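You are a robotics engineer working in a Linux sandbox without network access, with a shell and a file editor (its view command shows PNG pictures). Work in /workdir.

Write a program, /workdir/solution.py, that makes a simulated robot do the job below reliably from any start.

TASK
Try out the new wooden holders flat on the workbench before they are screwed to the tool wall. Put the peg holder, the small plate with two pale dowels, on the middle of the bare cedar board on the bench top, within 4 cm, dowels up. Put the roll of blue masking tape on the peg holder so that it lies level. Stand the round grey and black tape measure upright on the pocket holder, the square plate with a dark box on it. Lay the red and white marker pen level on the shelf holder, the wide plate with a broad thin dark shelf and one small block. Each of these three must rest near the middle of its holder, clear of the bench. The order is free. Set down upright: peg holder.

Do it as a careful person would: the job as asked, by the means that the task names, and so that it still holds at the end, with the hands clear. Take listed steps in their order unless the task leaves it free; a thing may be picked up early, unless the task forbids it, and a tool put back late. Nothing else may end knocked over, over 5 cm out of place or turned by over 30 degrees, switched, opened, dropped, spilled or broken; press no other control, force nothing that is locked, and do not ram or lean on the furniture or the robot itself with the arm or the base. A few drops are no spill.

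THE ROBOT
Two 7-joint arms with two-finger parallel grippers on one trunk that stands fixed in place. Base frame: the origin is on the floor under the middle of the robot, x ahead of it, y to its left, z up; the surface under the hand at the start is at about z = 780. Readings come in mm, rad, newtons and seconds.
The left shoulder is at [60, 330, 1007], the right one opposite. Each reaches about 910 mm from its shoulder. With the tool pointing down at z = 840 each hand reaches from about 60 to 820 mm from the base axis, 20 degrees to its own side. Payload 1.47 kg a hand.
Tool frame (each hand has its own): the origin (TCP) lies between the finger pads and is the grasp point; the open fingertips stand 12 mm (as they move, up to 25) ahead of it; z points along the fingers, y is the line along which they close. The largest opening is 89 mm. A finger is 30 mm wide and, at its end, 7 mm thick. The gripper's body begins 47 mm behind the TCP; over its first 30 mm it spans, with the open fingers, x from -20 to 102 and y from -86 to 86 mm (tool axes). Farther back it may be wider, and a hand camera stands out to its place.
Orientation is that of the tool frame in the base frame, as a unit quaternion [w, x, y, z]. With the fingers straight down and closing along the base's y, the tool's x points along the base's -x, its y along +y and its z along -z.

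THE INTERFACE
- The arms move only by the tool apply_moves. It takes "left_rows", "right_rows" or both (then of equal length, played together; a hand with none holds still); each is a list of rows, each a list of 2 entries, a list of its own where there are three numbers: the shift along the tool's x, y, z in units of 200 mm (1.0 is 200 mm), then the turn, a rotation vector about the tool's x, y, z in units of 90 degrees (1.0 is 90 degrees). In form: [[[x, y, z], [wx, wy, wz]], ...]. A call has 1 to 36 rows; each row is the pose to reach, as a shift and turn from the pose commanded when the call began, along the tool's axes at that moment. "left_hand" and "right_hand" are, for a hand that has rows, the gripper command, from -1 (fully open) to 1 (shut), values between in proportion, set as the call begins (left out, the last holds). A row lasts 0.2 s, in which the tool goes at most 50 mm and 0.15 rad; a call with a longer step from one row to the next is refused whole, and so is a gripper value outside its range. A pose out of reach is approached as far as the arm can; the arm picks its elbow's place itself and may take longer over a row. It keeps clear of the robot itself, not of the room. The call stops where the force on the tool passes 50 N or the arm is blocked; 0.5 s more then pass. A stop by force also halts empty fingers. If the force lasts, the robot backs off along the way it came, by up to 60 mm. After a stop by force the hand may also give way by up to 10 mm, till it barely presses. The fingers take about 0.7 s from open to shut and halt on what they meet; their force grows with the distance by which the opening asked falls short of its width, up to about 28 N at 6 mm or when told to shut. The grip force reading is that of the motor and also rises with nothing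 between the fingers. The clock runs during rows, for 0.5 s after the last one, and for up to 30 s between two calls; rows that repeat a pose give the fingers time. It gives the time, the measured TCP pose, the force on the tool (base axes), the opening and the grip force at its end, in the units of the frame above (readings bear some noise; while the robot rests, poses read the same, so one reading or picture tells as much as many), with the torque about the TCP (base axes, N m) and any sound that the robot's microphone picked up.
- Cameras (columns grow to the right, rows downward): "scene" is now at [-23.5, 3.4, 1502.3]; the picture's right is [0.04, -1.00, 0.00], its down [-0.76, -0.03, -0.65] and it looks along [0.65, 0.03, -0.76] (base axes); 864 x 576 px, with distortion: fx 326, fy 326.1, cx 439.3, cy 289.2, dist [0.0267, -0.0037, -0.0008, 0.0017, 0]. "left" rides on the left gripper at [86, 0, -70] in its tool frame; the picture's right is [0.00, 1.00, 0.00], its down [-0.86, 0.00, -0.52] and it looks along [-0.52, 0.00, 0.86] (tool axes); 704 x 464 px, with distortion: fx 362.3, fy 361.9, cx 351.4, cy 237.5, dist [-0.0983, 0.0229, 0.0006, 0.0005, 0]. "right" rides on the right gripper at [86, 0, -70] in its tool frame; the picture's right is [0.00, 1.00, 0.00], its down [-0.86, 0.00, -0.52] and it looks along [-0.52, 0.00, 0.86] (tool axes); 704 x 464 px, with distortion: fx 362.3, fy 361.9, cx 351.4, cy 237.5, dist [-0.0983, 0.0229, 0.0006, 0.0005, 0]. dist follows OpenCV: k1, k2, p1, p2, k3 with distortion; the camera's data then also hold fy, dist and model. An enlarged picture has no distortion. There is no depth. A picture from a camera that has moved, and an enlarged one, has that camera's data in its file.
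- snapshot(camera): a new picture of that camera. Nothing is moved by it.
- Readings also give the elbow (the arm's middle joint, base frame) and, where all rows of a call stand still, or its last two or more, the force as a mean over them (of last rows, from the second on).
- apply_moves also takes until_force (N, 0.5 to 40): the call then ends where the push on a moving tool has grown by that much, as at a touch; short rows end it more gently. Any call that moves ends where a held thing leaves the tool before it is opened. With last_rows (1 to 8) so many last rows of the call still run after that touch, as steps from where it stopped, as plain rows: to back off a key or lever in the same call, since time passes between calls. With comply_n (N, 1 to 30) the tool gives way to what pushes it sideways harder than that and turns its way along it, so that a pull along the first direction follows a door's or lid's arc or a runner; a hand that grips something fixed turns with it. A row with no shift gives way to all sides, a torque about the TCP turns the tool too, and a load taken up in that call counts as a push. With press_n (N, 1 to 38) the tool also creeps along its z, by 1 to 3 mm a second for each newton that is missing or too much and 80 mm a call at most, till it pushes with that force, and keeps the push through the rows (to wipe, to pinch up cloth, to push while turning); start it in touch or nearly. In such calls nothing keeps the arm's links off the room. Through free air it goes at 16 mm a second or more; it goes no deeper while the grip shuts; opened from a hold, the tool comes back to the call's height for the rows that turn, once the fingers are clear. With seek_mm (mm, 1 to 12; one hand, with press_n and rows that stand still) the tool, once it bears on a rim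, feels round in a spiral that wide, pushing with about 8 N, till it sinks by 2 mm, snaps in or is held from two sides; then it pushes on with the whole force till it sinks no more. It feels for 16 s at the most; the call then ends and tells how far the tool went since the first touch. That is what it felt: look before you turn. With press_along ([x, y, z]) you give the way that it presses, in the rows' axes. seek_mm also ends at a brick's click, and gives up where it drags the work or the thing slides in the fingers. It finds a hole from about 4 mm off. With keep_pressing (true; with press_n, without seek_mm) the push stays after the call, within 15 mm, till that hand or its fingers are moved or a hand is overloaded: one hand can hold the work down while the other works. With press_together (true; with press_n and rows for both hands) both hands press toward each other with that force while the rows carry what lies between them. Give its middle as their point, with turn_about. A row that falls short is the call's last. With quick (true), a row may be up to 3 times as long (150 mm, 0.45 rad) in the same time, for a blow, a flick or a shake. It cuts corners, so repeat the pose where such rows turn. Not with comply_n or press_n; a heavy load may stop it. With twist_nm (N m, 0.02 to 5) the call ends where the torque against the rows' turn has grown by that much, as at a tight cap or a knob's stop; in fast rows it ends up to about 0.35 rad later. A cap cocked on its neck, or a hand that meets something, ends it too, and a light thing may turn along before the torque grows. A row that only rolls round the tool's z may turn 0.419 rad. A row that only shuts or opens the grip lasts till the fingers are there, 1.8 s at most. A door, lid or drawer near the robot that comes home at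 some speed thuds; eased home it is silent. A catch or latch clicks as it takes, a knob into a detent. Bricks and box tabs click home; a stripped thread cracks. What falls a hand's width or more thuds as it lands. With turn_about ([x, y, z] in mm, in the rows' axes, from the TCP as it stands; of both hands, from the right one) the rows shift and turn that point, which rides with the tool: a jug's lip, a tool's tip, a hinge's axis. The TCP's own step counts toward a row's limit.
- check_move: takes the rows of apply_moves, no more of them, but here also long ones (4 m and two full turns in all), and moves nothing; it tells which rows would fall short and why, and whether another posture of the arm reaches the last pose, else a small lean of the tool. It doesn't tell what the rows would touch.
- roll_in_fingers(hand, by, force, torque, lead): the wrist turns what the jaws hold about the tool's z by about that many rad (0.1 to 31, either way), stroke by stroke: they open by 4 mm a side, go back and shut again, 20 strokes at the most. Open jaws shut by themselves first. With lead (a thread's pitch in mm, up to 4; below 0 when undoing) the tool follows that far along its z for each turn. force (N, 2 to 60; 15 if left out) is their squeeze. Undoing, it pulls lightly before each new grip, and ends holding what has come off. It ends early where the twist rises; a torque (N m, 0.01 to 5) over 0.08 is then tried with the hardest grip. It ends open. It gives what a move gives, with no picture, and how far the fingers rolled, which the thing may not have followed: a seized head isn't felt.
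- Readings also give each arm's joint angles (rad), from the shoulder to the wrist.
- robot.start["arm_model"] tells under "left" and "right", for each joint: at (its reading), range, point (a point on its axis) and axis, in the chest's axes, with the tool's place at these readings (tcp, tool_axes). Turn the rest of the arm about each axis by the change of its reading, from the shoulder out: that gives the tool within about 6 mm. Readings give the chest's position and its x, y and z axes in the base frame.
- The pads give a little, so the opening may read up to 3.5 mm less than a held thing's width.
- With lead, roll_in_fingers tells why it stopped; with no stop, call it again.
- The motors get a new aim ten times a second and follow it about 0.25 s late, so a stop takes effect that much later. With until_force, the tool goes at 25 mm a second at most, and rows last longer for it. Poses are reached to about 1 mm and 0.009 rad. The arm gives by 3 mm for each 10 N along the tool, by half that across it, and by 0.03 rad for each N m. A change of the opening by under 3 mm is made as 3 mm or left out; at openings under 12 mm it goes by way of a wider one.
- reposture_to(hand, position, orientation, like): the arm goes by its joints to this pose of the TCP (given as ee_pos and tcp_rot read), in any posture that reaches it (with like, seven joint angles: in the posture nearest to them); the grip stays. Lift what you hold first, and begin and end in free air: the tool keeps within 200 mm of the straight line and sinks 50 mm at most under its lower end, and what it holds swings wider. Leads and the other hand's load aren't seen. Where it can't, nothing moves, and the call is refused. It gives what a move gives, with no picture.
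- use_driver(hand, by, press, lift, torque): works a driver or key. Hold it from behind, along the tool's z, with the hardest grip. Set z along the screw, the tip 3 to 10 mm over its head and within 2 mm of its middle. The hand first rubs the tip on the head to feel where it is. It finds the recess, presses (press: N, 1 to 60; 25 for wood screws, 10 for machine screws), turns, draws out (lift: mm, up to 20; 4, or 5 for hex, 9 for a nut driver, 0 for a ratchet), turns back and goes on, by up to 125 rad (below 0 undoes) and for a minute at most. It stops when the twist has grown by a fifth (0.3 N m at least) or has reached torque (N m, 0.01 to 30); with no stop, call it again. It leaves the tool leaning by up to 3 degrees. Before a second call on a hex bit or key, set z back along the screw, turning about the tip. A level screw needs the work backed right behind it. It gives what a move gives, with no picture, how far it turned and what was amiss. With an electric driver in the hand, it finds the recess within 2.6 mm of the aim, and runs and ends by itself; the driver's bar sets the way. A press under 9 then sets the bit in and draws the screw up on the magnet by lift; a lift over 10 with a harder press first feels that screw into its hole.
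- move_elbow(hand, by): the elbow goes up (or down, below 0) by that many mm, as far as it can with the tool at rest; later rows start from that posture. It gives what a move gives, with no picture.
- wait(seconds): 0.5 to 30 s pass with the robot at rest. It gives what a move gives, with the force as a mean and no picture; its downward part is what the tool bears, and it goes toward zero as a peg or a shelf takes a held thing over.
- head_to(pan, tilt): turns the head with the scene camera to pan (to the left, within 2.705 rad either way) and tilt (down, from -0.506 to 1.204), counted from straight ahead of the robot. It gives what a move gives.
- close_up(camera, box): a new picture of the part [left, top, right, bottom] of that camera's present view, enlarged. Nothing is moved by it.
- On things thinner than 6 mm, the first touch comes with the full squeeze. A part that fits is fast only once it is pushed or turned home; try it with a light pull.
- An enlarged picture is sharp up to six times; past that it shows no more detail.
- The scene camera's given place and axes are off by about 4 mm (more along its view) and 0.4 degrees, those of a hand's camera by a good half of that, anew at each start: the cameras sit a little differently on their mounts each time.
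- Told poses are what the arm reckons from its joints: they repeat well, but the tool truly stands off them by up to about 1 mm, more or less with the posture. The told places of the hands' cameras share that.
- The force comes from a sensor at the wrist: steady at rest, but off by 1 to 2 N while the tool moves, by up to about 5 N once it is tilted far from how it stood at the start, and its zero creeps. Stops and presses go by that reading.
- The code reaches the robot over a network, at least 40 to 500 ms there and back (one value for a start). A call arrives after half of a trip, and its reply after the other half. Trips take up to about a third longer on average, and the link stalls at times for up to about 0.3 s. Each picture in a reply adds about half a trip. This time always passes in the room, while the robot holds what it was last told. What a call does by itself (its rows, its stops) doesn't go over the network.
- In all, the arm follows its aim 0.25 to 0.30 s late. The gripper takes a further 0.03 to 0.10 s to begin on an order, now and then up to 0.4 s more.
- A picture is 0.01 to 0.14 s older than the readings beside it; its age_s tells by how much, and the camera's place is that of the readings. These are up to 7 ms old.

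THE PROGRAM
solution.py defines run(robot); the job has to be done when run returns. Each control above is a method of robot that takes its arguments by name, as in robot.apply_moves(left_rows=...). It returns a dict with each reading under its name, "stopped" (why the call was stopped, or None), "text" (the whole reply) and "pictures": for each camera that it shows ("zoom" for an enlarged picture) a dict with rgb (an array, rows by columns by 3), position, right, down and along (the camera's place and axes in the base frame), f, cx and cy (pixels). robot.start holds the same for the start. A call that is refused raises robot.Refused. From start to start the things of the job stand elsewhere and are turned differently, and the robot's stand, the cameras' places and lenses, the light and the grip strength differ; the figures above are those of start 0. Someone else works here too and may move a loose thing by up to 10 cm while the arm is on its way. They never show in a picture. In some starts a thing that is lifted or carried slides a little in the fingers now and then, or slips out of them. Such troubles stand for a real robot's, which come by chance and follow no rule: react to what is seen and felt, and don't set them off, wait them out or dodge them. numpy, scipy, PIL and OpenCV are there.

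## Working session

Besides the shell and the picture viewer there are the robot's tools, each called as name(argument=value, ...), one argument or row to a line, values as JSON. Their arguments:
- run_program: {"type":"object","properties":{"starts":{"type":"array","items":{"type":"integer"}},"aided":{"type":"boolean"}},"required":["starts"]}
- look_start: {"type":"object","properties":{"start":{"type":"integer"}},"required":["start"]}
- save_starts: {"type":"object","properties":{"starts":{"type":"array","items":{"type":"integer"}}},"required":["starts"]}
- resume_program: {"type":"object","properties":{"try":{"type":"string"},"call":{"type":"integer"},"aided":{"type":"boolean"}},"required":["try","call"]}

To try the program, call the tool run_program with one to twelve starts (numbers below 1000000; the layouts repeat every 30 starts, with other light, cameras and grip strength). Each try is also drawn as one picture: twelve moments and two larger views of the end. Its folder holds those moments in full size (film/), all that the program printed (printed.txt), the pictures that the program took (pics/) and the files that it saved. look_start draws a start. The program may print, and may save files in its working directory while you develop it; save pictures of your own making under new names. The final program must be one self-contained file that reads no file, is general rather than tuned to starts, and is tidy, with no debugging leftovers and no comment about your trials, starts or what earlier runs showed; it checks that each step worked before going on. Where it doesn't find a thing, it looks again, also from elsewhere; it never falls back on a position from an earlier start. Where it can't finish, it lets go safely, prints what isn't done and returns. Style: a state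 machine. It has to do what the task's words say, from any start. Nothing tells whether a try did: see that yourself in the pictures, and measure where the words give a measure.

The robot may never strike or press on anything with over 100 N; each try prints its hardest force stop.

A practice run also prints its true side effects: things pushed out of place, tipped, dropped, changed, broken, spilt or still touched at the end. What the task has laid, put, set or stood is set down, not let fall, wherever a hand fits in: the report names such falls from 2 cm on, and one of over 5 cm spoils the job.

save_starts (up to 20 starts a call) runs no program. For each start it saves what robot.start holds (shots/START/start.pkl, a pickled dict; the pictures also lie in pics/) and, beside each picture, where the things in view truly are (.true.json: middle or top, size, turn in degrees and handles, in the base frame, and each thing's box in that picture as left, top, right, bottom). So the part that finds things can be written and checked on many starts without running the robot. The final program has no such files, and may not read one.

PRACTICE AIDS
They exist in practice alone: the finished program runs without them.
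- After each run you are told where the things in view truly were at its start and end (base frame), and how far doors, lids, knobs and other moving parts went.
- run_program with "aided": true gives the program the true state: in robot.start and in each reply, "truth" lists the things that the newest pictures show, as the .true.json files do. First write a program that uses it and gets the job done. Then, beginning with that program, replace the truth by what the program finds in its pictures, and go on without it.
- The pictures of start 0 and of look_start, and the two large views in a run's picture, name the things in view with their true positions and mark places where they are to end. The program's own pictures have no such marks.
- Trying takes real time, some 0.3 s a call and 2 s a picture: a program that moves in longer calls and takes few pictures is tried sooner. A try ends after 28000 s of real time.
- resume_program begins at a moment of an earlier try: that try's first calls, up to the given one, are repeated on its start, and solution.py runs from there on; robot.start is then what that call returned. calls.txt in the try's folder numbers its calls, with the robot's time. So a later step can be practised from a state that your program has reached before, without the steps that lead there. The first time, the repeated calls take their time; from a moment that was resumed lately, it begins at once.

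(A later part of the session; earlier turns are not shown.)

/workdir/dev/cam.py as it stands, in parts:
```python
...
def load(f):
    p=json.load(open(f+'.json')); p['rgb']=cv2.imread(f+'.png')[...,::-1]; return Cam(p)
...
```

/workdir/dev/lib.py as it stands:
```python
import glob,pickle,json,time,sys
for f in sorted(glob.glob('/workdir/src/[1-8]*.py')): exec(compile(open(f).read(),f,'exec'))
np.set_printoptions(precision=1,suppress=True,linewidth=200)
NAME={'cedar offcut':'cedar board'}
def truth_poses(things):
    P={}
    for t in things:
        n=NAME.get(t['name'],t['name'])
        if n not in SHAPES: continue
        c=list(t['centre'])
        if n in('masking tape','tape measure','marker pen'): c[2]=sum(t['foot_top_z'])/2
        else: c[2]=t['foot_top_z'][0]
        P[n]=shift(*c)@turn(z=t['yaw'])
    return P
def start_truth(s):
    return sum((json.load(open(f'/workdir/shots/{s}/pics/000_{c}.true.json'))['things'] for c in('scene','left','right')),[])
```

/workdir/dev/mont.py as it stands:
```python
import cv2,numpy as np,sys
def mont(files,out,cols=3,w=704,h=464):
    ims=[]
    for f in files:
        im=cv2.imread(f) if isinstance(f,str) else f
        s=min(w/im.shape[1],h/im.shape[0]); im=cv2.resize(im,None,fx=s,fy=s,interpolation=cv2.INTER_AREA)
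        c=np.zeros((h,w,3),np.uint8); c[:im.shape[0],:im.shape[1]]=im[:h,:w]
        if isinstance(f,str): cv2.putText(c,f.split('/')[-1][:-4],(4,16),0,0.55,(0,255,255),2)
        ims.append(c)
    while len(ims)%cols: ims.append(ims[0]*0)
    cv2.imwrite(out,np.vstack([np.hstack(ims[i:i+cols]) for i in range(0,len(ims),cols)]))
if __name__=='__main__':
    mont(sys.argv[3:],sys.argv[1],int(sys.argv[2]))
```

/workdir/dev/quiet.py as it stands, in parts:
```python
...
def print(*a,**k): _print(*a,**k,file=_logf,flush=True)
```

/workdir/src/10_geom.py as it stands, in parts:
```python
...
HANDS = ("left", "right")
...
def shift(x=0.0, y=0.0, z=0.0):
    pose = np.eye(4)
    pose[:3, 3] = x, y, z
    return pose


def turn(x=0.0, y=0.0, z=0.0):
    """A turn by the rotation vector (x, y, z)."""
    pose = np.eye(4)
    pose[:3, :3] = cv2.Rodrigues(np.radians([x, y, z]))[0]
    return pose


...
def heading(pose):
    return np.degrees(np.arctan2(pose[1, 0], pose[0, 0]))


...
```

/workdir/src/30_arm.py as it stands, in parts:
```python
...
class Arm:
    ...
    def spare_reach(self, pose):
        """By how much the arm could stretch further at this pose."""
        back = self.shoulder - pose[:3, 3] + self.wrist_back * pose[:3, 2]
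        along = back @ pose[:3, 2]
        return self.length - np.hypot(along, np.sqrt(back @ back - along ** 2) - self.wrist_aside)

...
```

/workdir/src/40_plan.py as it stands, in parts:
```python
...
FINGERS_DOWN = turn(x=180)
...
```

```bash
cd /workdir; for s in 1 2 3 4 5 6; do echo "=== $s"; grep -v -E "^  \[[0-9]+\] (entry|hover|near|pick|shut|lifted|over|low|slid|down|open|back) |   err|   dz|stopped in row.*changed by as much" runs/006_start$s/log.txt | cut -c1-220; done
```

```text
=== 1
marker pen left cost 3.8276906204527914  skew 0 lean 7.999999999999972
   fix [-0.5  1.3  2.7]
  REL [-20.8   3.8  25. ] 0
tape measure right cost 0.4666666666666669  skew 0.0 lean 0.0
   fix [ 0.3 -0.4  0.5]
  REL [  0.4 -13.9 109.5] 1
peg holder left cost 0.03333333333333458  skew 0.0 lean 1.2074182791366184e-06
   fix [ 0.8  0.2 -1. ]
  REL [ 1.1  0.9 16. ] 0
masking tape left cost 1.578942160155993  skew 0.0 lean 18.0
   fix [-2.9 -0.9 -0.9]
  REL [32.1  0.3 28.5] 0
FINAL marker pen [-20.8   3.8  25. ] 0
FINAL tape measure [  0.4 -13.9 109.5] 1
FINAL peg holder [ 1.1  0.9 16. ] 0
FINAL masking tape [32.1  0.3 28.5] 0
=== 2
marker pen left cost 2.9224343549517724  skew 0 lean 7.999999999999972
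   fix [-1.2  0.2 -1.1]
  REL [-21.    2.5  25. ] 0
tape measure right cost 0.408333333333334  skew 0.0 lean 0.0
   fix [0.2 0.7 0. ]
  REL [  1.2 -14.3 109.5] 1
peg holder left cost 0.04166666666666721  skew 0.0 lean 0.0
   fix [ 0.3 -0.6  2.8]
  REL [ 0.  0. 16.] 0
masking tape left cost 1.5456088268226527  skew 0.0 lean 18.0
   fix [ 2.9  1.7 -0.1]
  REL [32.   1.6 28.5] 0
FINAL marker pen [-21.    2.5  25. ] 0
FINAL tape measure [  1.2 -14.3 109.5] 1
FINAL peg holder [ 0.  0. 16.] 0
FINAL masking tape [32.   1.6 28.5] 0
=== 3
marker pen left cost 2.797434354951769  skew 0 lean 7.999999999999972
   fix [-0.7  0.7 -0.4]
  REL [-20.7   2.1  25. ] 0
tape measure right cost 0.5999999999999999  skew 0.0 lean 0.0
   fix [0.1 0.9 0.3]
  REL [ -0.2 -14.3 109.5] 1
peg holder left cost 0.5583333333333346  skew 0.0 lean 0.0
   fix [0.2 0.6 0.1]
  REL [ 0.2  1.  16. ] 0
masking tape left cost 1.6456088268226252  skew 0.0 lean 18.0
   [81] MOVED go masking tape [373.0, 100.0, 792.0] -90.0 -> [378.0, 135.0, 792.0] -90.0 0
   [82] MOVED go masking tape [378.0, 135.0, 792.0] -90.0 -> [384.0, 170.0, 793.0] -90.0 0
moved before near
   [83] MOVED go masking tape [384.0, 170.0, 793.0] -90.0 -> [387.0, 194.0, 792.0] -90.0 0
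masking tape left cost 1.6456088268226372  skew 0.0 lean 18.0
   fix [ 2.7 -0.6  0.8]
  REL [-31.3   2.1  28.5] 0
FINAL marker pen [-20.7   2.1  25. ] 0
FINAL tape measure [ -0.2 -14.3 109.5] 1
FINAL peg holder [ 0.2  1.  16. ] 0
FINAL masking tape [-31.3   2.1  28.5] 0
=== 4
marker pen right cost 9.74000184142569 staging skew -58 lean 42.0
   [13] MOVED go marker pen [863.0, -30.0, 789.0] -89.0 -> [867.0, -29.0, 790.0] -90.0 20
LOST
  [20] lost t=29 tcp [529.5 112.2 854.6] gap 0.0 22.7 F [0.1, -0.3, 0.1] (array([120.3, 279.7, 196.8]), [861.0, -19.0, 789.0], -90.0, 18, [777.0, 800.0])
{'name': 'marker pen', 'centre': [861.0, -19.0, 789.0], 'size': [135.0, 20.0, 18.0], 'yaw': -90.0, 'tilt': 18, 'foot_top_z': [777.0, 800.0]}
marker pen right cost 9.78635455577432 staging skew -58 lean 41.99999999999997
   [32] MOVED go marker pen [861.0, -19.0, 789.0] -90.0 -> [866.0, -19.0, 790.0] -91.0 13
LOST
  [39] lost t=55 tcp [530.2 111.6 855. ] gap 0.0 23.0 F [0.1, 0.0, 0.1] (array([124.8, 258.4, 202.1]), [857.0, 2.0, 789.0], -94.0, 18, [777.0, 800.0])
{'name': 'marker pen', 'centre': [857.0, 2.0, 789.0], 'size': [135.0, 20.0, 18.0], 'yaw': -94.0, 'tilt': 18, 'foot_top_z': [777.0, 800.0]}
marker pen right cost 9.459962376130067 staging skew -45 lean 41.99999999999997
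   fix [ -0.4 -15.    5.1]
  REL [-196.2 -321.     8. ] 54
tape measure left cost 0.6166856573993403  skew 0.0 lean 0.0
   fix [-0.2 -0.2  1.1]
  REL [  0.5 -14.1 109.5] 1
peg holder left cost 0.7416666666666691  skew 0.0 lean 0.0
   fix [-0.4  0.6  0.6]
  REL [ 0.1 -1.  16. ] 0
masking tape left cost 1.5706088268226366  skew 0.0 lean 18.0
   [123] stopped: apply_moves stopped in row 5 (left hand): the held thing left the tool; the commanded pose is now the measured one
LOST
  [126] lost t=172 tcp [433.6  21.  879.5] gap 0.0 22.5 F [-0.1, -0.1, 0.3] (array([20.5, 43.2, 85.2]), [419.0, 62.0, 792.0], 0.0, 0, [780.0, 805.0])
{'name': 'masking tape', 'centre': [419.0, 62.0, 792.0], 'size': [112.0, 112.0, 25.0], 'yaw': 0.0, 'tilt': 0, 'foot_top_z': [780.0, 805.0]}
masking tape left cost 1.5789421601559703  skew 0.0 lean 18.0
   fix [ 0.8  2.4 -0.4]
  REL [-31.1   0.3  28.5] 0
FINAL marker pen [-196.2 -321.     8. ] 54
FINAL tape measure [  0.5 -14.1 109.5] 1
FINAL peg holder [ 0.1 -1.  16. ] 0
FINAL masking tape [-31.1   0.3  28.5] 0
=== 5
marker pen left cost 4.513020815154454 staging skew 0 lean 17.439550667481228
   fix [ 0.  -0.6  0.2]
  REL [ 73.  277.   24.5] 18
marker pen left cost 3.0474343549517857  skew 0 lean 7.999999999999972
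   fix [-0.4  0.5 -0.1]
  REL [21.   1.  24.5] 18
tape measure right cost 0.3083333333333356  skew 0.0 lean 1.7075472840133443e-06
   fix [ 1.1 -0.2  0. ]
  REL [  0.1 -14.9 109.5] 1
peg holder left cost 0.5416666666666665  skew 0.0 lean 0.0
   fix [-0.  -0.5  2.1]
  REL [ 1.2  0.8 16. ] 0
masking tape left cost 1.5789421601559788  skew 0.0 lean 18.000000000000085
   fix [-2.  -1.8  0. ]
  REL [31.6  0.5 28.5] 0
FINAL marker pen [21.   1.  24.5] 18
FINAL tape measure [  0.1 -14.9 109.5] 1
FINAL peg holder [ 1.2  0.8 16. ] 0
FINAL masking tape [31.6  0.5 28.5] 0
=== 6
marker pen left cost 3.305767688285097  skew 0 lean 7.999999999999972
   fix [ 1.2 -1.6  0.6]
  REL [-21.1   3.3  25. ] 0
tape measure right cost 0.25000000000000006  skew 0.0 lean 0.0
   fix [ 1.1 -0.2 -0.2]
  REL [  0.5 -14.1 109.5] 1
peg holder left cost 0.6083333333333356  skew 0.0 lean 0.0
   fix [ 0.2 -1.2  0.3]
  REL [-1.   0.1 16. ] 0
masking tape left cost 1.6956088268226606  skew 0.0 lean 18.0
   fix [ 0.4 -3.1  1.1]
  REL [31.1  0.3 28.5] 0
FINAL marker pen [-21.1   3.3  25. ] 0
FINAL tape measure [  0.5 -14.1 109.5] 1
FINAL peg holder [-1.   0.1 16. ] 0
FINAL masking tape [31.1  0.3 28.5] 0
```

```bash
cd /workdir; sed -n 1,50p runs/006_start4/log.txt | cut -c1-230; echo; sed -n 1,32p runs/006_start5/log.txt | cut -c1-230; echo; grep -B8 -A6 "left the tool" runs/006_start4/log.txt | cut -c1-230; echo;  grep -B3 -A3 "MOVED" runs/006_start3/log.txt | cut -c1-230; sed -n 76,86p runs/006_start3/calls.txt | cut -c1-150
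```

```text
marker pen right cost 9.74000184142569 staging skew -58 lean 42.0
  [8] entry t=14 tcp [790.  -93.  983.5] gap 68.8 0.1 F [0.0, -0.1, -0.1] (array([-58.7, -13.3, 208.6]), [863.0, -30.0, 789.0], -89.0, 0, [780.0, 798.0])
  [10] hover t=16 tcp [789.4 -92.4 892.4] gap 68.8 0.1 F [0.3, -0.2, 0.6] (array([  2.3, -12.8, 140.8]), [863.0, -30.0, 789.0], -89.0, 0, [780.0, 798.0])
  [12] near t=17 tcp [829.7 -67.6 840.4] gap 68.8 0.0 F [0.2, -0.3, 0.5] (array([  1.2, -13.3,  70.6]), [863.0, -30.0, 789.0], -89.0, 0, [780.0, 798.0])
   [13] stopped: apply_moves stopped in row 10 (right hand): the force on the tool changed by as much as was asked; the commanded pose now lies on the row's line, as far along as the tool got
   [13] MOVED go marker pen [863.0, -30.0, 789.0] -89.0 -> [867.0, -29.0, 790.0] -90.0 20
  [13] pick t=20 tcp [846.6 -56.6 821.1] gap 68.8 0.2 F [0.3, 0.0, 1.1] (array([  2.8, -12.3,  44.6]), [867.0, -29.0, 790.0], -90.0, 20, [777.0, 802.0])
   err [  3.1   0.7 -12.4] 0.7663964905598077
  [14] shut t=22 tcp [846.4 -57.  820.9] gap 0.0 23.0 F [0.1, -0.4, 0.0] (array([  2.9, -24.2,  45.6]), [861.0, -19.0, 789.0], -90.0, 18, [777.0, 800.0])
  [16] lifted t=23 tcp [851.  -53.4 853.5] gap 0.0 22.3 F [0.1, -0.3, 0.3] (array([-22.8, -23.2,  66.2]), [861.0, -19.0, 789.0], -90.0, 18, [777.0, 800.0])
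  [18] over t=27 tcp [530.1 110.2 854.9] gap 0.0 22.6 F [0.3, -0.1, -0.2] (array([120.7, 277.5, 197.4]), [861.0, -19.0, 789.0], -90.0, 18, [777.0, 800.0])
LOST
  [20] lost t=29 tcp [529.5 112.2 854.6] gap 0.0 22.7 F [0.1, -0.3, 0.1] (array([120.3, 279.7, 196.8]), [861.0, -19.0, 789.0], -90.0, 18, [777.0, 800.0])
{'name': 'marker pen', 'centre': [861.0, -19.0, 789.0], 'size': [135.0, 20.0, 18.0], 'yaw': -90.0, 'tilt': 18, 'foot_top_z': [777.0, 800.0]}
marker pen right cost 9.78635455577432 staging skew -58 lean 41.99999999999997
  [27] entry t=40 tcp [786.4 -80.3 983.9] gap 69.1 0.1 F [0.4, -0.2, 0.2] (array([-60. , -12.1, 208.7]), [861.0, -19.0, 789.0], -90.0, 18, [777.0, 800.0])
  [29] hover t=42 tcp [786.3 -81.2 890.9] gap 69.1 0.0 F [0.1, -0.2, 0.2] (array([  3.5, -13.1, 140.2]), [861.0, -19.0, 789.0], -90.0, 18, [777.0, 800.0])
  [31] near t=44 tcp [825.9 -55.9 838.5] gap 69.1 0.0 F [-0.2, -0.1, 0.1] (array([  3.6, -12.7,  69.8]), [861.0, -19.0, 789.0], -90.0, 18, [777.0, 800.0])
   [32] stopped: apply_moves stopped in row 10 (right hand): the force on the tool changed by as much as was asked; the commanded pose now lies on the row's line, as far along as the tool got
   [32] MOVED go marker pen [861.0, -19.0, 789.0] -90.0 -> [866.0, -19.0, 790.0] -91.0 13
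  [32] pick t=46 tcp [848.8 -46.2 820.7] gap 69.1 0.4 F [0.4, -0.4, 1.4] (array([  0.7, -14.4,  42.1]), [866.0, -19.0, 790.0], -91.0, 13, [778.0, 801.0])
   err [  5.8   3.9 -10.2] 0.7835964997219547
  [33] shut t=48 tcp [849.3 -46.9 825.5] gap 0.0 22.2 F [0.1, -1.8, 5.0] (array([  0.4, -37.2,  49.3]), [859.0, 2.0, 789.0], -94.0, 7, [778.0, 800.0])
  [35] lifted t=49 tcp [847.8 -40.  848.2] gap 0.0 22.4 F [0.3, 0.0, 0.2] (array([-16.5, -29.9,  64.7]), [857.0, 2.0, 789.0], -94.0, 18, [777.0, 800.0])
  [37] over t=53 tcp [529.7 112.  855.1] gap 0.0 23.0 F [0.1, 0.0, 0.1] (array([124.9, 259. , 202.3]), [857.0, 2.0, 789.0], -94.0, 18, [777.0, 800.0])
LOST
  [39] lost t=55 tcp [530.2 111.6 855. ] gap 0.0 23.0 F [0.1, 0.0, 0.1] (array([124.8, 258.4, 202.1]), [857.0, 2.0, 789.0], -94.0, 18, [777.0, 800.0])
{'name': 'marker pen', 'centre': [857.0, 2.0, 789.0], 'size': [135.0, 20.0, 18.0], 'yaw': -94.0, 'tilt': 18, 'foot_top_z': [777.0, 800.0]}
marker pen right cost 9.459962376130067 staging skew -45 lean 41.99999999999997
  [46] entry t=66 tcp [788.1 -92.9 983.6] gap 61.1 0.1 F [0.0, -0.1, 0.2] (array([-44.8, -27. , 221.1]), [857.0, 2.0, 789.0], -94.0, 18, [777.0, 800.0])
  [48] hover t=68 tcp [787.9 -93.9 891. ] gap 61.1 0.0 F [0.2, 0.0, -0.1] (array([ 17.6, -27.5, 152.7]), [857.0, 2.0, 789.0], -94.0, 18, [777.0, 800.0])
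  [50] near t=70 tcp [823.4 -62.3 839.6] gap 61.1 0.2 F [0.5, -0.2, 0.1] (array([ 16.1, -25.8,  83.1]), [857.0, 2.0, 789.0], -94.0, 18, [777.0, 800.0])
  [51] pick t=73 tcp [843.  -45.7 809. ] gap 61.1 0.0 F [0.3, -0.1, 0.1] (array([ 17.8, -26.9,  42.8]), [857.0, 2.0, 789.0], -94.0, 18, [777.0, 800.0])
   err [-0.7 -0.1 -0.3] 0.2301354868820447
  [52] shut t=74 tcp [843.7 -44.7 812.2] gap 18.9 26.1 F [-0.9, 0.5, 3.5] (array([ 30.9, -10. ,  60.9]), [885.0, 5.0, 788.0], -130.0, 45, [774.0, 802.0])
  [54] lifted t=76 tcp [843.2 -45.7 831.1] gap 18.4 24.4 F [0.1, 0.2, -0.3] (array([31.7, -6.9, 62.1]), [888.0, 2.0, 806.0], -133.0, 46, [791.0, 821.0])
  [56] over t=79 tcp [528.   80.3 834.9] gap 18.4 23.7 F [0.0, -0.1, 0.1] (array([31.5, -6.9, 62.7]), [555.0, 140.0, 809.0], -114.0, 46, [794.0, 824.0])
   fix [ -0.4 -15.    5.1]
  [58] low t=81 tcp [527.2  65.9 826.3] gap 18.4 24.4 F [0.5, 0.7, 0.2] (array([31. , -6.5, 62. ]), [554.0, 125.0, 801.0], -114.0, 46, [786.0, 815.0])
   [59] stopped: apply_moves stopped in row 15 (right hand): the force on the tool changed by as much as was asked; the commanded pose now lies on the row's line, as far along as the tool got
  [59] down t=85 tcp [527.2  65.3 812.6] gap 18.4 24.5 F [0.3, -0.2, 0.9] (array([31.8, -6.6, 61.9]), [554.0, 125.0, 788.0], -115.0, 47, [774.0, 802.0])
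   dz -1.9085233100579444
  [60] open t=86 tcp [527.2  65.3 812.6] gap 27.2 0.0 F [0.1, 0.1, 0.3] (array([31.4, -7.4, 61.6]), [553.0, 125.0, 788.0], -115.0, 54, [774.0, 802.0])
  [63] back t=89 tcp [489.9   1.3 893.7] gap 27.2 0.0 F [0.0, 0.0, 0.0] (array([ 32.2,  -6.4, 171.4]), [553.0, 125.0, 788.0], -115.0, 54, [774.0, 802.0])
  REL [-196.2 -321.     8. ] 54
tape measure left cost 0.6166856573993403  skew 0.0 lean 0.0
  [70] entry t=100 tcp [436.4 -84.1 978.1] gap 64.0 0.1 F [0.1, 0.1, -0.2] (array([ -0.8,  -0.2, 165.1]), [436.0, -84.0, 813.0], -26.0, 1, [780.0, 847.0])
  [72] hover t=101 tcp [435.2 -84.4 931.9] gap 64.0 0.0 F [0.2, -0.3, 0.1] (array([  0.8,  -0.8, 118.9]), [436.0, -84.0, 813.0], -26.0, 1, [780.0, 847.0])
  [74] near t=103 tcp [436.1 -83.3 860.8] gap 64.0 0.0 F [0.3, -0.3, 0.0] (array([ 0.3,  0.7, 47.8]), [436.0, -84.0, 813.0], -26.0, 1, [780.0, 847.0])
  [75] pick t=106 tcp [435.9 -83.3 821.4] gap 64.0 0.1 F [0.2, -0.2, 0.1] (array([0.4, 0.6, 8.4]), [436.0, -84.0, 813.0], -26.0, 1, [780.0, 847.0])

marker pen left cost 4.513020815154454 staging skew 0 lean 17.439550667481228
  [8] entry t=14 tcp [729.8 353.1 988.6] gap 33.7 0.1 F [0.1, 0.1, 0.1] (array([ 19.7,  46.3, 211.5]), [815.0, 340.0, 789.0], 106.0, 0, [780.0, 798.0])
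  [10] hover t=16 tcp [789.  356.3 918.2] gap 33.7 0.0 F [0.2, -0.1, 0.5] (array([ 12. ,   0.2, 132.3]), [815.0, 340.0, 789.0], 106.0, 0, [780.0, 798.0])
  [12] near t=18 tcp [803.9 341.3 849.5] gap 33.7 0.0 F [0.1, 0.1, -0.3] (array([11.8,  0.8, 60.4]), [815.0, 340.0, 789.0], 106.0, 0, [780.0, 798.0])
  [13] pick t=20 tcp [813.8 332.7 813.6] gap 33.7 0.0 F [0.1, -0.1, 0.1] (array([12.7, -0.8, 22.3]), [815.0, 340.0, 789.0], 106.0, 0, [780.0, 798.0])
   err [-0.6  0.7 -0.8] 0.4130505387226797
  [14] shut t=22 tcp [813.8 332.8 813.6] gap 16.6 27.8 F [0.3, 0.1, 0.4] (array([12.2,  1.1, 22.8]), [817.0, 340.0, 789.0], 106.0, 3, [779.0, 799.0])
  [16] lifted t=24 tcp [813.3 333.2 920. ] gap 16.6 28.6 F [0.2, -0.1, -0.4] (array([12.9,  1. , 21.9]), [816.0, 341.0, 896.0], 106.0, 3, [886.0, 906.0])
  [18] over t=27 tcp [619.2 143.9 919.6] gap 16.6 27.5 F [0.1, 0.2, -0.6] (array([13.1,  0.2, 21.9]), [616.0, 150.0, 895.0], 120.0, 12, [884.0, 907.0])
   fix [ 0.  -0.6  0.2]
  [20] low t=31 tcp [619.2 141.9 841.3] gap 16.6 27.5 F [-0.2, 0.3, -0.2] (array([12.8,  1.1, 22.7]), [617.0, 148.0, 816.0], 121.0, 12, [805.0, 828.0])
   [21] stopped: apply_moves stopped in row 14 (left hand): the force on the tool changed by as much as was asked; the commanded pose now lies on the row's line, as far along as the tool got
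  [21] down t=34 tcp [619.4 141.8 829.9] gap 16.6 27.4 F [0.0, 0.1, 0.5] (array([12.8,  1. , 22.3]), [617.0, 148.0, 805.0], 121.0, 12, [794.0, 816.0])
   dz 1.1914766899419647
  [22] open t=36 tcp [619.5 141.8 829.9] gap 26.6 0.0 F [0.1, 0.3, -0.1] (array([12.8,  1.1, 22.3]), [617.0, 148.0, 805.0], 121.0, 18, [793.0, 816.0])
  [25] back t=39 tcp [605.1 166.4 936.5] gap 26.6 0.1 F [0.1, 0.2, -0.3] (array([ 12.8,   2. , 132.7]), [617.0, 148.0, 805.0], 121.0, 18, [793.0, 816.0])
  REL [ 73.  277.   24.5] 18
marker pen left cost 3.0474343549517857  skew 0 lean 7.999999999999972
  [32] entry t=48 tcp [576.5 215.1 979.7] gap 33.7 0.1 F [0.1, 0.0, 0.0] (array([ 53.8,   0.3, 183.8]), [617.0, 148.0, 805.0], 121.0, 18, [793.0, 816.0])
  [34] hover t=50 tcp [576.5 214.8 933.5] gap 33.7 0.0 F [0.3, -0.2, 0.2] (array([ 58.9,  -1.5, 138.4]), [617.0, 148.0, 805.0], 121.0, 18, [793.0, 816.0])
  [36] near t=51 tcp [582.1 207.3 862.4] gap 33.7 0.0 F [-0.3, 0.1, 0.1] (array([60.4,  0.9, 66.2]), [617.0, 148.0, 805.0], 121.0, 18, [793.0, 816.0])
  [37] pick t=54 tcp [585.  201.8 824.8] gap 33.7 0.1 F [0.0, 0.1, 0.0] (array([59.3,  0.5, 28.2]), [617.0, 148.0, 805.0], 121.0, 18, [793.0, 816.0])
   err [ 0.4 -0.3 -0.7] 0.2407024539379233
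  [38] shut t=55 tcp [584.8 201.7 824.6] gap 20.0 27.4 F [-0.1, 0.1, 0.2] (array([59.7, -0.4, 28.3]), [618.0, 148.0, 805.0], 122.0, 17, [793.0, 816.0])
  [40] lifted t=57 tcp [584.9 202.6 916. ] gap 20.0 28.0 F [0.1, 0.0, -0.1] (array([59.2, -0.1, 28.3]), [617.0, 149.0, 896.0], 121.0, 18, [884.0, 908.0])
  [42] over t=60 tcp [606.7 422.5 915.5] gap 20.0 27.4 F [0.1, -0.3, -0.1] (array([60. ,  0.2, 28. ]), [670.0, 422.0, 896.0], -180.0, 18, [884.0, 908.0])
   fix [-0.4  0.5 -0.1]
  [44] low t=64 tcp [606.3 422.4 836.9] gap 20.0 27.8 F [0.1, -0.1, -0.1] (array([59.3, -0.5, 28.5]), [669.0, 423.0, 817.0], -179.0, 18, [805.0, 829.0])
   [45] stopped: apply_moves stopped in row 15 (left hand): the force on the tool changed by as much as was asked; the commanded pose now lies on the row's line, as far along as the tool got
  [45] down t=68 tcp [606.3 423.2 824.4] gap 20.0 27.7 F [-0.7, -0.3, 1.0] (array([59.3, -0.5, 28.2]), [669.0, 424.0, 805.0], -179.0, 17, [793.0, 817.0])
   dz -0.10000000000002274
  [46] open t=69 tcp [605.  423.4 824.4] gap 27.4 0.1 F [0.1, 0.1, 0.0] (array([60.5, -0.3, 28.4]), [669.0, 424.0, 805.0], -179.0, 18, [793.0, 816.0])

  REL [ 0.1 -1.  16. ] 0
masking tape left cost 1.5706088268226366  skew 0.0 lean 18.0
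  [116] entry t=161 tcp [403.9   4.9 981.4] gap 40.0 0.0 F [0.0, -0.1, 0.4] (array([ 18.7,  46.3, 193.2]), [418.0, 66.0, 792.0], -1.0, 0, [780.0, 805.0])
  [118] hover t=162 tcp [404.2   4.3 918.4] gap 40.0 0.0 F [-0.1, 0.1, 0.2] (array([ -0.7,  47.1, 133.2]), [418.0, 66.0, 792.0], -1.0, 0, [780.0, 805.0])
  [120] near t=164 tcp [423.5  14.5 852.3] gap 40.0 0.1 F [-0.1, -0.3, 0.4] (array([-0.4, 47.9, 63.4]), [418.0, 66.0, 792.0], -1.0, 0, [780.0, 805.0])
  [121] pick t=167 tcp [434.5  21.8 814.3] gap 40.0 0.0 F [0.0, -0.1, 0.4] (array([ 0.1, 46.7, 23.3]), [418.0, 66.0, 792.0], -1.0, 0, [780.0, 805.0])
   err [-0.7  0.3  0.2] 0.42800386388796585
  [122] shut t=168 tcp [434.3  21.7 814.4] gap 20.8 28.0 F [0.2, -0.1, 0.6] (array([ 1.4, 45.4, 22. ]), [417.0, 64.0, 793.0], 1.0, 0, [780.0, 805.0])
   [123] stopped: apply_moves stopped in row 5 (left hand): the held thing left the tool; the commanded pose is now the measured one
  [124] lifted t=170 tcp [433.4  20.9 879.5] gap 0.0 21.7 F [-0.1, 0.1, 0.0] (array([20.1, 43.3, 85.3]), [419.0, 62.0, 792.0], 0.0, 0, [780.0, 805.0])
LOST
  [126] lost t=172 tcp [433.6  21.  879.5] gap 0.0 22.5 F [-0.1, -0.1, 0.3] (array([20.5, 43.2, 85.2]), [419.0, 62.0, 792.0], 0.0, 0, [780.0, 805.0])
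{'name': 'masking tape', 'centre': [419.0, 62.0, 792.0], 'size': [112.0, 112.0, 25.0], 'yaw': 0.0, 'tilt': 0, 'foot_top_z': [780.0, 805.0]}
masking tape left cost 1.5789421601559703  skew 0.0 lean 18.0
  [133] entry t=182 tcp [406.4   0.9 981.9] gap 40.0 0.0 F [-0.1, -0.1, 0.4] (array([ 19.6,  46.9, 193.3]), [419.0, 62.0, 792.0], 0.0, 0, [780.0, 805.0])

masking tape left cost 1.6456088268226252  skew 0.0 lean 18.0
  [78] entry t=127 tcp [311.4 112.4 981.6] gap 40.0 0.1 F [0.6, 0.1, 0.6] (array([-18.9, -46.6, 193.3]), [373.0, 100.0, 792.0], -90.0, 0, [780.0, 805.0])
  [80] hover t=129 tcp [311.  112.9 918.6] gap 40.0 0.0 F [0.5, -0.3, 0.5] (array([  1.3, -47. , 133.5]), [373.0, 100.0, 792.0], -90.0, 0, [780.0, 805.0])
   [81] MOVED go masking tape [373.0, 100.0, 792.0] -90.0 -> [378.0, 135.0, 792.0] -90.0 0
   [82] MOVED go masking tape [378.0, 135.0, 792.0] -90.0 -> [384.0, 170.0, 793.0] -90.0 0
  [82] near t=131 tcp [322.4  93.  852.5] gap 40.0 0.0 F [0.8, -0.4, 0.6] (array([-53. , -92. ,  44.6]), [384.0, 170.0, 793.0], -90.0, 0, [780.0, 805.0])
moved before near
   [83] MOVED go masking tape [384.0, 170.0, 793.0] -90.0 -> [387.0, 194.0, 792.0] -90.0 0
masking tape left cost 1.6456088268226372  skew 0.0 lean 18.0
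  [90] entry t=142 tcp [325.6 206.2 981.2] gap 40.0 0.0 F [0.4, 0.1, 0.9] (array([-19.4, -46.9, 192.7]), [387.0, 194.0, 792.0], -90.0, 0, [780.0, 805.0])
  [92] hover t=144 tcp [325.4 207.2 919.1] gap 40.0 0.1 F [0.6, 0.0, 0.4] (array([  0.8, -46.6, 134. ]), [387.0, 194.0, 792.0], -90.0, 0, [780.0, 805.0])
76 125.2 s reposture_to
77 126.9 s apply_moves
78 127.2 s snapshot
79 128.9 s apply_moves
80 129.2 s snapshot
81 130.8 s apply_moves
82 131.2 s snapshot
83 132.8 s apply_moves
84 134.1 s apply_moves
85 136.8 s reposture_to
86 137.1 s snapshot
```

```bash
cd /workdir; cat dev/tplan.py; cat > dev/far.py <<'E'
exec(open('/workdir/dev/lib.py').read())
for s in (4,7,13,5):
    st=pickle.load(open(f'/workdir/shots/{s}/start.pkl','rb'))
    arms={h:Arm(st['arm_model'][h],np.array(st['chest position'])) for h in HANDS}
    P=truth_poses(start_truth(s)); M=P['marker pen']; print(s,M[:3,3],heading(M),arms['left'].length,arms['left'].wrist_back,arms['left'].wrist_aside)
    for roll in (0,5,9,13,17,21,25):
        row=[]
        for lean in (0,15,30,42,52,60,66):
            best=-99
            for h in HANDS:
              for end in(0,180):
                for sg in(-1,1):
                  for spot in (0,20,40,55):
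                    tool=M@turn(z=end)@shift(spot)@turn(x=sg*roll)@turn(y=lean)@FINGERS_DOWN@shift(z=-20)
                    best=max(best,arms[h].spare_reach(tool))
            row.append(best)
        print(roll,np.array(row))
E
python3 dev/far.py; for s in $(seq 0 19); do python3 - <<E
exec(open('/workdir/dev/lib.py').read())
M=truth_poses(start_truth($s))['marker pen']; print($s,M[:2,3],round(heading(M)),end='; ')
E
done
```

```text
exec(open('/workdir/dev/lib.py').read())
print({n:(len(s.points),len(s.edges)) for n,s in SHAPES.items()})
G={'marker pen':marker_grasps(True),'tape measure':tape_measure_grasps(),'peg holder':peg_holder_grasps(),'masking tape':masking_tape_grasps()}
GA=marker_grasps(False)
for s in range(20):
    d=pickle.load(open(f'/workdir/shots/{s}/start.pkl','rb'))
    arms={h:Arm(d['arm_model'][h],np.array(d['chest position'])) for h in HANDS}
    b=Bench();b.poses=truth_poses(start_truth(s))
    def show(n,p,t):
        if p is None: print(s,n,'NONE',round(time.time()-t,1));return
        goal=p.place@p.grasp.held();rel=inverse(b.poses[HOLDER_OF[n]])@goal
        print(s,n,p.hand,'cost %.1f lean %.0f/%.0f skew %d spin %d h %.0f spare %.0f'%(p.cost,180-slope(p.pick),180-slope(p.place),p.grasp.skew,p.spin,p.height,arms[p.hand].spare_reach(p.pick)),rel[:3,3],goal[:3,3],round(time.time()-t,1))
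        b.poses[n]=goal
    for n in HOLDER_OF:
        t=time.time();pl=Planner(arms,b,n);p=pl.transfer(G[n])
        if p is None and n=='marker pen':
            p=pl.transfer(GA,pl.free_spots());show(n,p,t)
            b.poses[n]=shift(*b.poses[n][:3,3])@turn(z=heading(b.poses[n]))
            t=time.time();p=Planner(arms,b,n).transfer(G[n])
        show(n,p,t)
4 [863. -30. 789.] -89.0 648.7632618832645 246.86251944737455 76.00892376619127
0 [-99.  -99.  -89.2 -85.  -81.8 -81.9 -83.5]
5 [-94.6 -78.5 -69.8 -68.6 -68.5 -71.1 -74.8]
9 [-77.2 -61.6 -54.7 -55.7 -58.3 -62.8 -68. ]
13 [-60.3 -45.4 -40.2 -43.2 -48.4 -54.7 -61.4]
17 [-44.  -29.9 -26.3 -31.2 -38.9 -47.  -55.1]
21 [-28.7 -15.2 -13.2 -19.9 -30.  -39.6 -49. ]
25 [-14.2  -1.5  -0.9  -9.2 -21.6 -32.7 -43.4]
7 [828. -27. 789.] -96.00000000000001 648.7609523362173 246.79803593373776 76.0064435376998
0 [-78.4 -52.3 -33.  -23.3 -19.6 -19.5 -21.1]
5 [-57.1 -31.7 -14.5  -7.5  -6.5  -8.9 -12.5]
9 [-40.5 -15.7  -0.2   4.7   3.6  -0.6  -5.8]
13 [-24.5  -0.3  13.4  16.4  13.3   7.3   0.7]
17 [-9.1 14.4 26.4 27.5 22.6 14.8  6.9]
21 [ 5.4 28.2 38.6 38.  31.3 22.  12.8]
25 [19.1 41.  49.9 47.7 39.5 28.8 18.3]
13 [822. -71. 789.] -149.0 648.893956221198 246.75255759666106 75.94968939703728
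0 [-28.   38.   93.  124.2 139.1 143.7 144. ]
5 [-23.   42.9  97.2 127.2 140.7 144.1 144.1]
9 [-19.4  46.4 100.1 129.2 141.7 144.1 143.9]
13 [-16.2  49.5 102.6 130.9 142.5 143.9 143.4]
17 [-13.5  52.1 104.8 132.4 143.1 143.5 142.8]
21 [-11.2  54.3 106.6 133.6 143.5 143.  141.9]
25 [ -9.4  56.  108.  134.5 143.7 142.4 140.7]
5 [815. 340. 789.] 106.0 648.7999517922855 246.83091804098262 75.96043640636663
0 [-19.5  -8.7  -4.   -4.1  -5.9  -9.4 -13.4]
5 [ 3.5 13.6 16.  12.9  8.   1.9 -4.2]
9 [21.4 30.9 31.5 26.1 18.9 10.7  3. ]
13 [38.7 47.6 46.5 38.8 29.3 19.2  9.9]
17 [55.3 63.6 60.8 51.1 39.4 27.3 16.5]
21 [71.  78.7 74.4 62.7 48.9 35.1 22.9]
25 [85.7 92.8 87.1 73.7 57.9 42.5 28.9]
0 [757. -29.] -25; 1 [724. -12.] -81; 2 [699. 242.] 160; 3 [742.  71.] 12; 4 [863. -30.] -89; 5 [815. 340.] 106; 6 [719. 198.] -92; 7 [828. -27.] -96; 8 [689. 101.] 165; 9 [800. 244.] -78; 10 [766. -41.] -16; 11 [653. 156.] -64; 12 [ 770. -168.] -168; 13 [822. -71.] -149; 14 [822. 145.] -138; 15 [ 766. -168.] -43; 16 [750. 171.] -78; 17 [681. 227.] -88; 18 [730. 218.] -69; 19 [762. -70.] -46; 
```

```bash
cd /workdir; ls runs/006_start4/pics | grep png | head -30 | tr '\n' ' '; python3 dev/mont.py v/a.png 2 runs/006_start{1,2,3,4,5,6}/pics/005_zoom.png; ls runs/006_start1/pics | grep png | tr '\n' ' '
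```

```text
000_left.png 000_right.png 000_scene.png 005_scene.png 006_zoom.png 010_right.png 012_right.png 014_right.png 019_right.png 022_right.png 024_right.png 028_scene.png 029_zoom.png 033_right.png 035_right.png 037_right.png 042_right.png 045_right.png 047_right.png 051_scene.png 052_zoom.png 056_right.png 058_right.png 060_right.png 065_right.png 068_right.png 070_right.png 076_right.png 080_scene.png 081_zoom.png 000_left.png 000_right.png 000_scene.png 005_scene.png 006_zoom.png 010_left.png 012_left.png 014_left.png 019_left.png 022_left.png 024_left.png 030_left.png 034_scene.png 035_zoom.png 038_right.png 041_right.png 043_right.png 048_right.png 051_right.png 053_right.png 059_right.png 062_scene.png 063_zoom.png 066_left.png 069_left.png 071_left.png 076_left.png 079_left.png 081_left.png 087_left.png 090_scene.png 091_zoom.png 095_left.png 097_left.png 099_left.png 104_left.png 107_left.png 109_left.png 117_left.png 121_scene.png 122_zoom.png [ WARN:0@0.010] global loadsave.cpp:275 findDecoder imread_('runs/006_start1/pics/005_zoom.png'): can't open/read file: check file path/integrity
Traceback (most recent call last):
  File "/workdir/dev/mont.py", line 13, in <module>
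    mont(sys.argv[3:],sys.argv[1],int(sys.argv[2]))
    ~~~~^^^^^^^^^^^^^^^^^^^^^^^^^^^^^^^^^^^^^^^^^^^
  File "/workdir/dev/mont.py", line 6, in mont
    s=min(w/im.shape[1],h/im.shape[0]); im=cv2.resize(im,None,fx=s,fy=s,interpolation=cv2.INTER_AREA)
            ^^^^^^^^
AttributeError: 'NoneType' object has no attribute 'shape'
```

```bash
cd /workdir; python3 dev/mont.py v/a.png 2 runs/006_start{1,2,3,4,5,6}/pics/006_zoom.png; python3 dev/mont.py v/b.png 3 runs/006_start2/pics/{010,012,014,022,024,030}_left.png  runs/006_start2/pics/{041,051,053}_right.png
```

```text
(no output)
```

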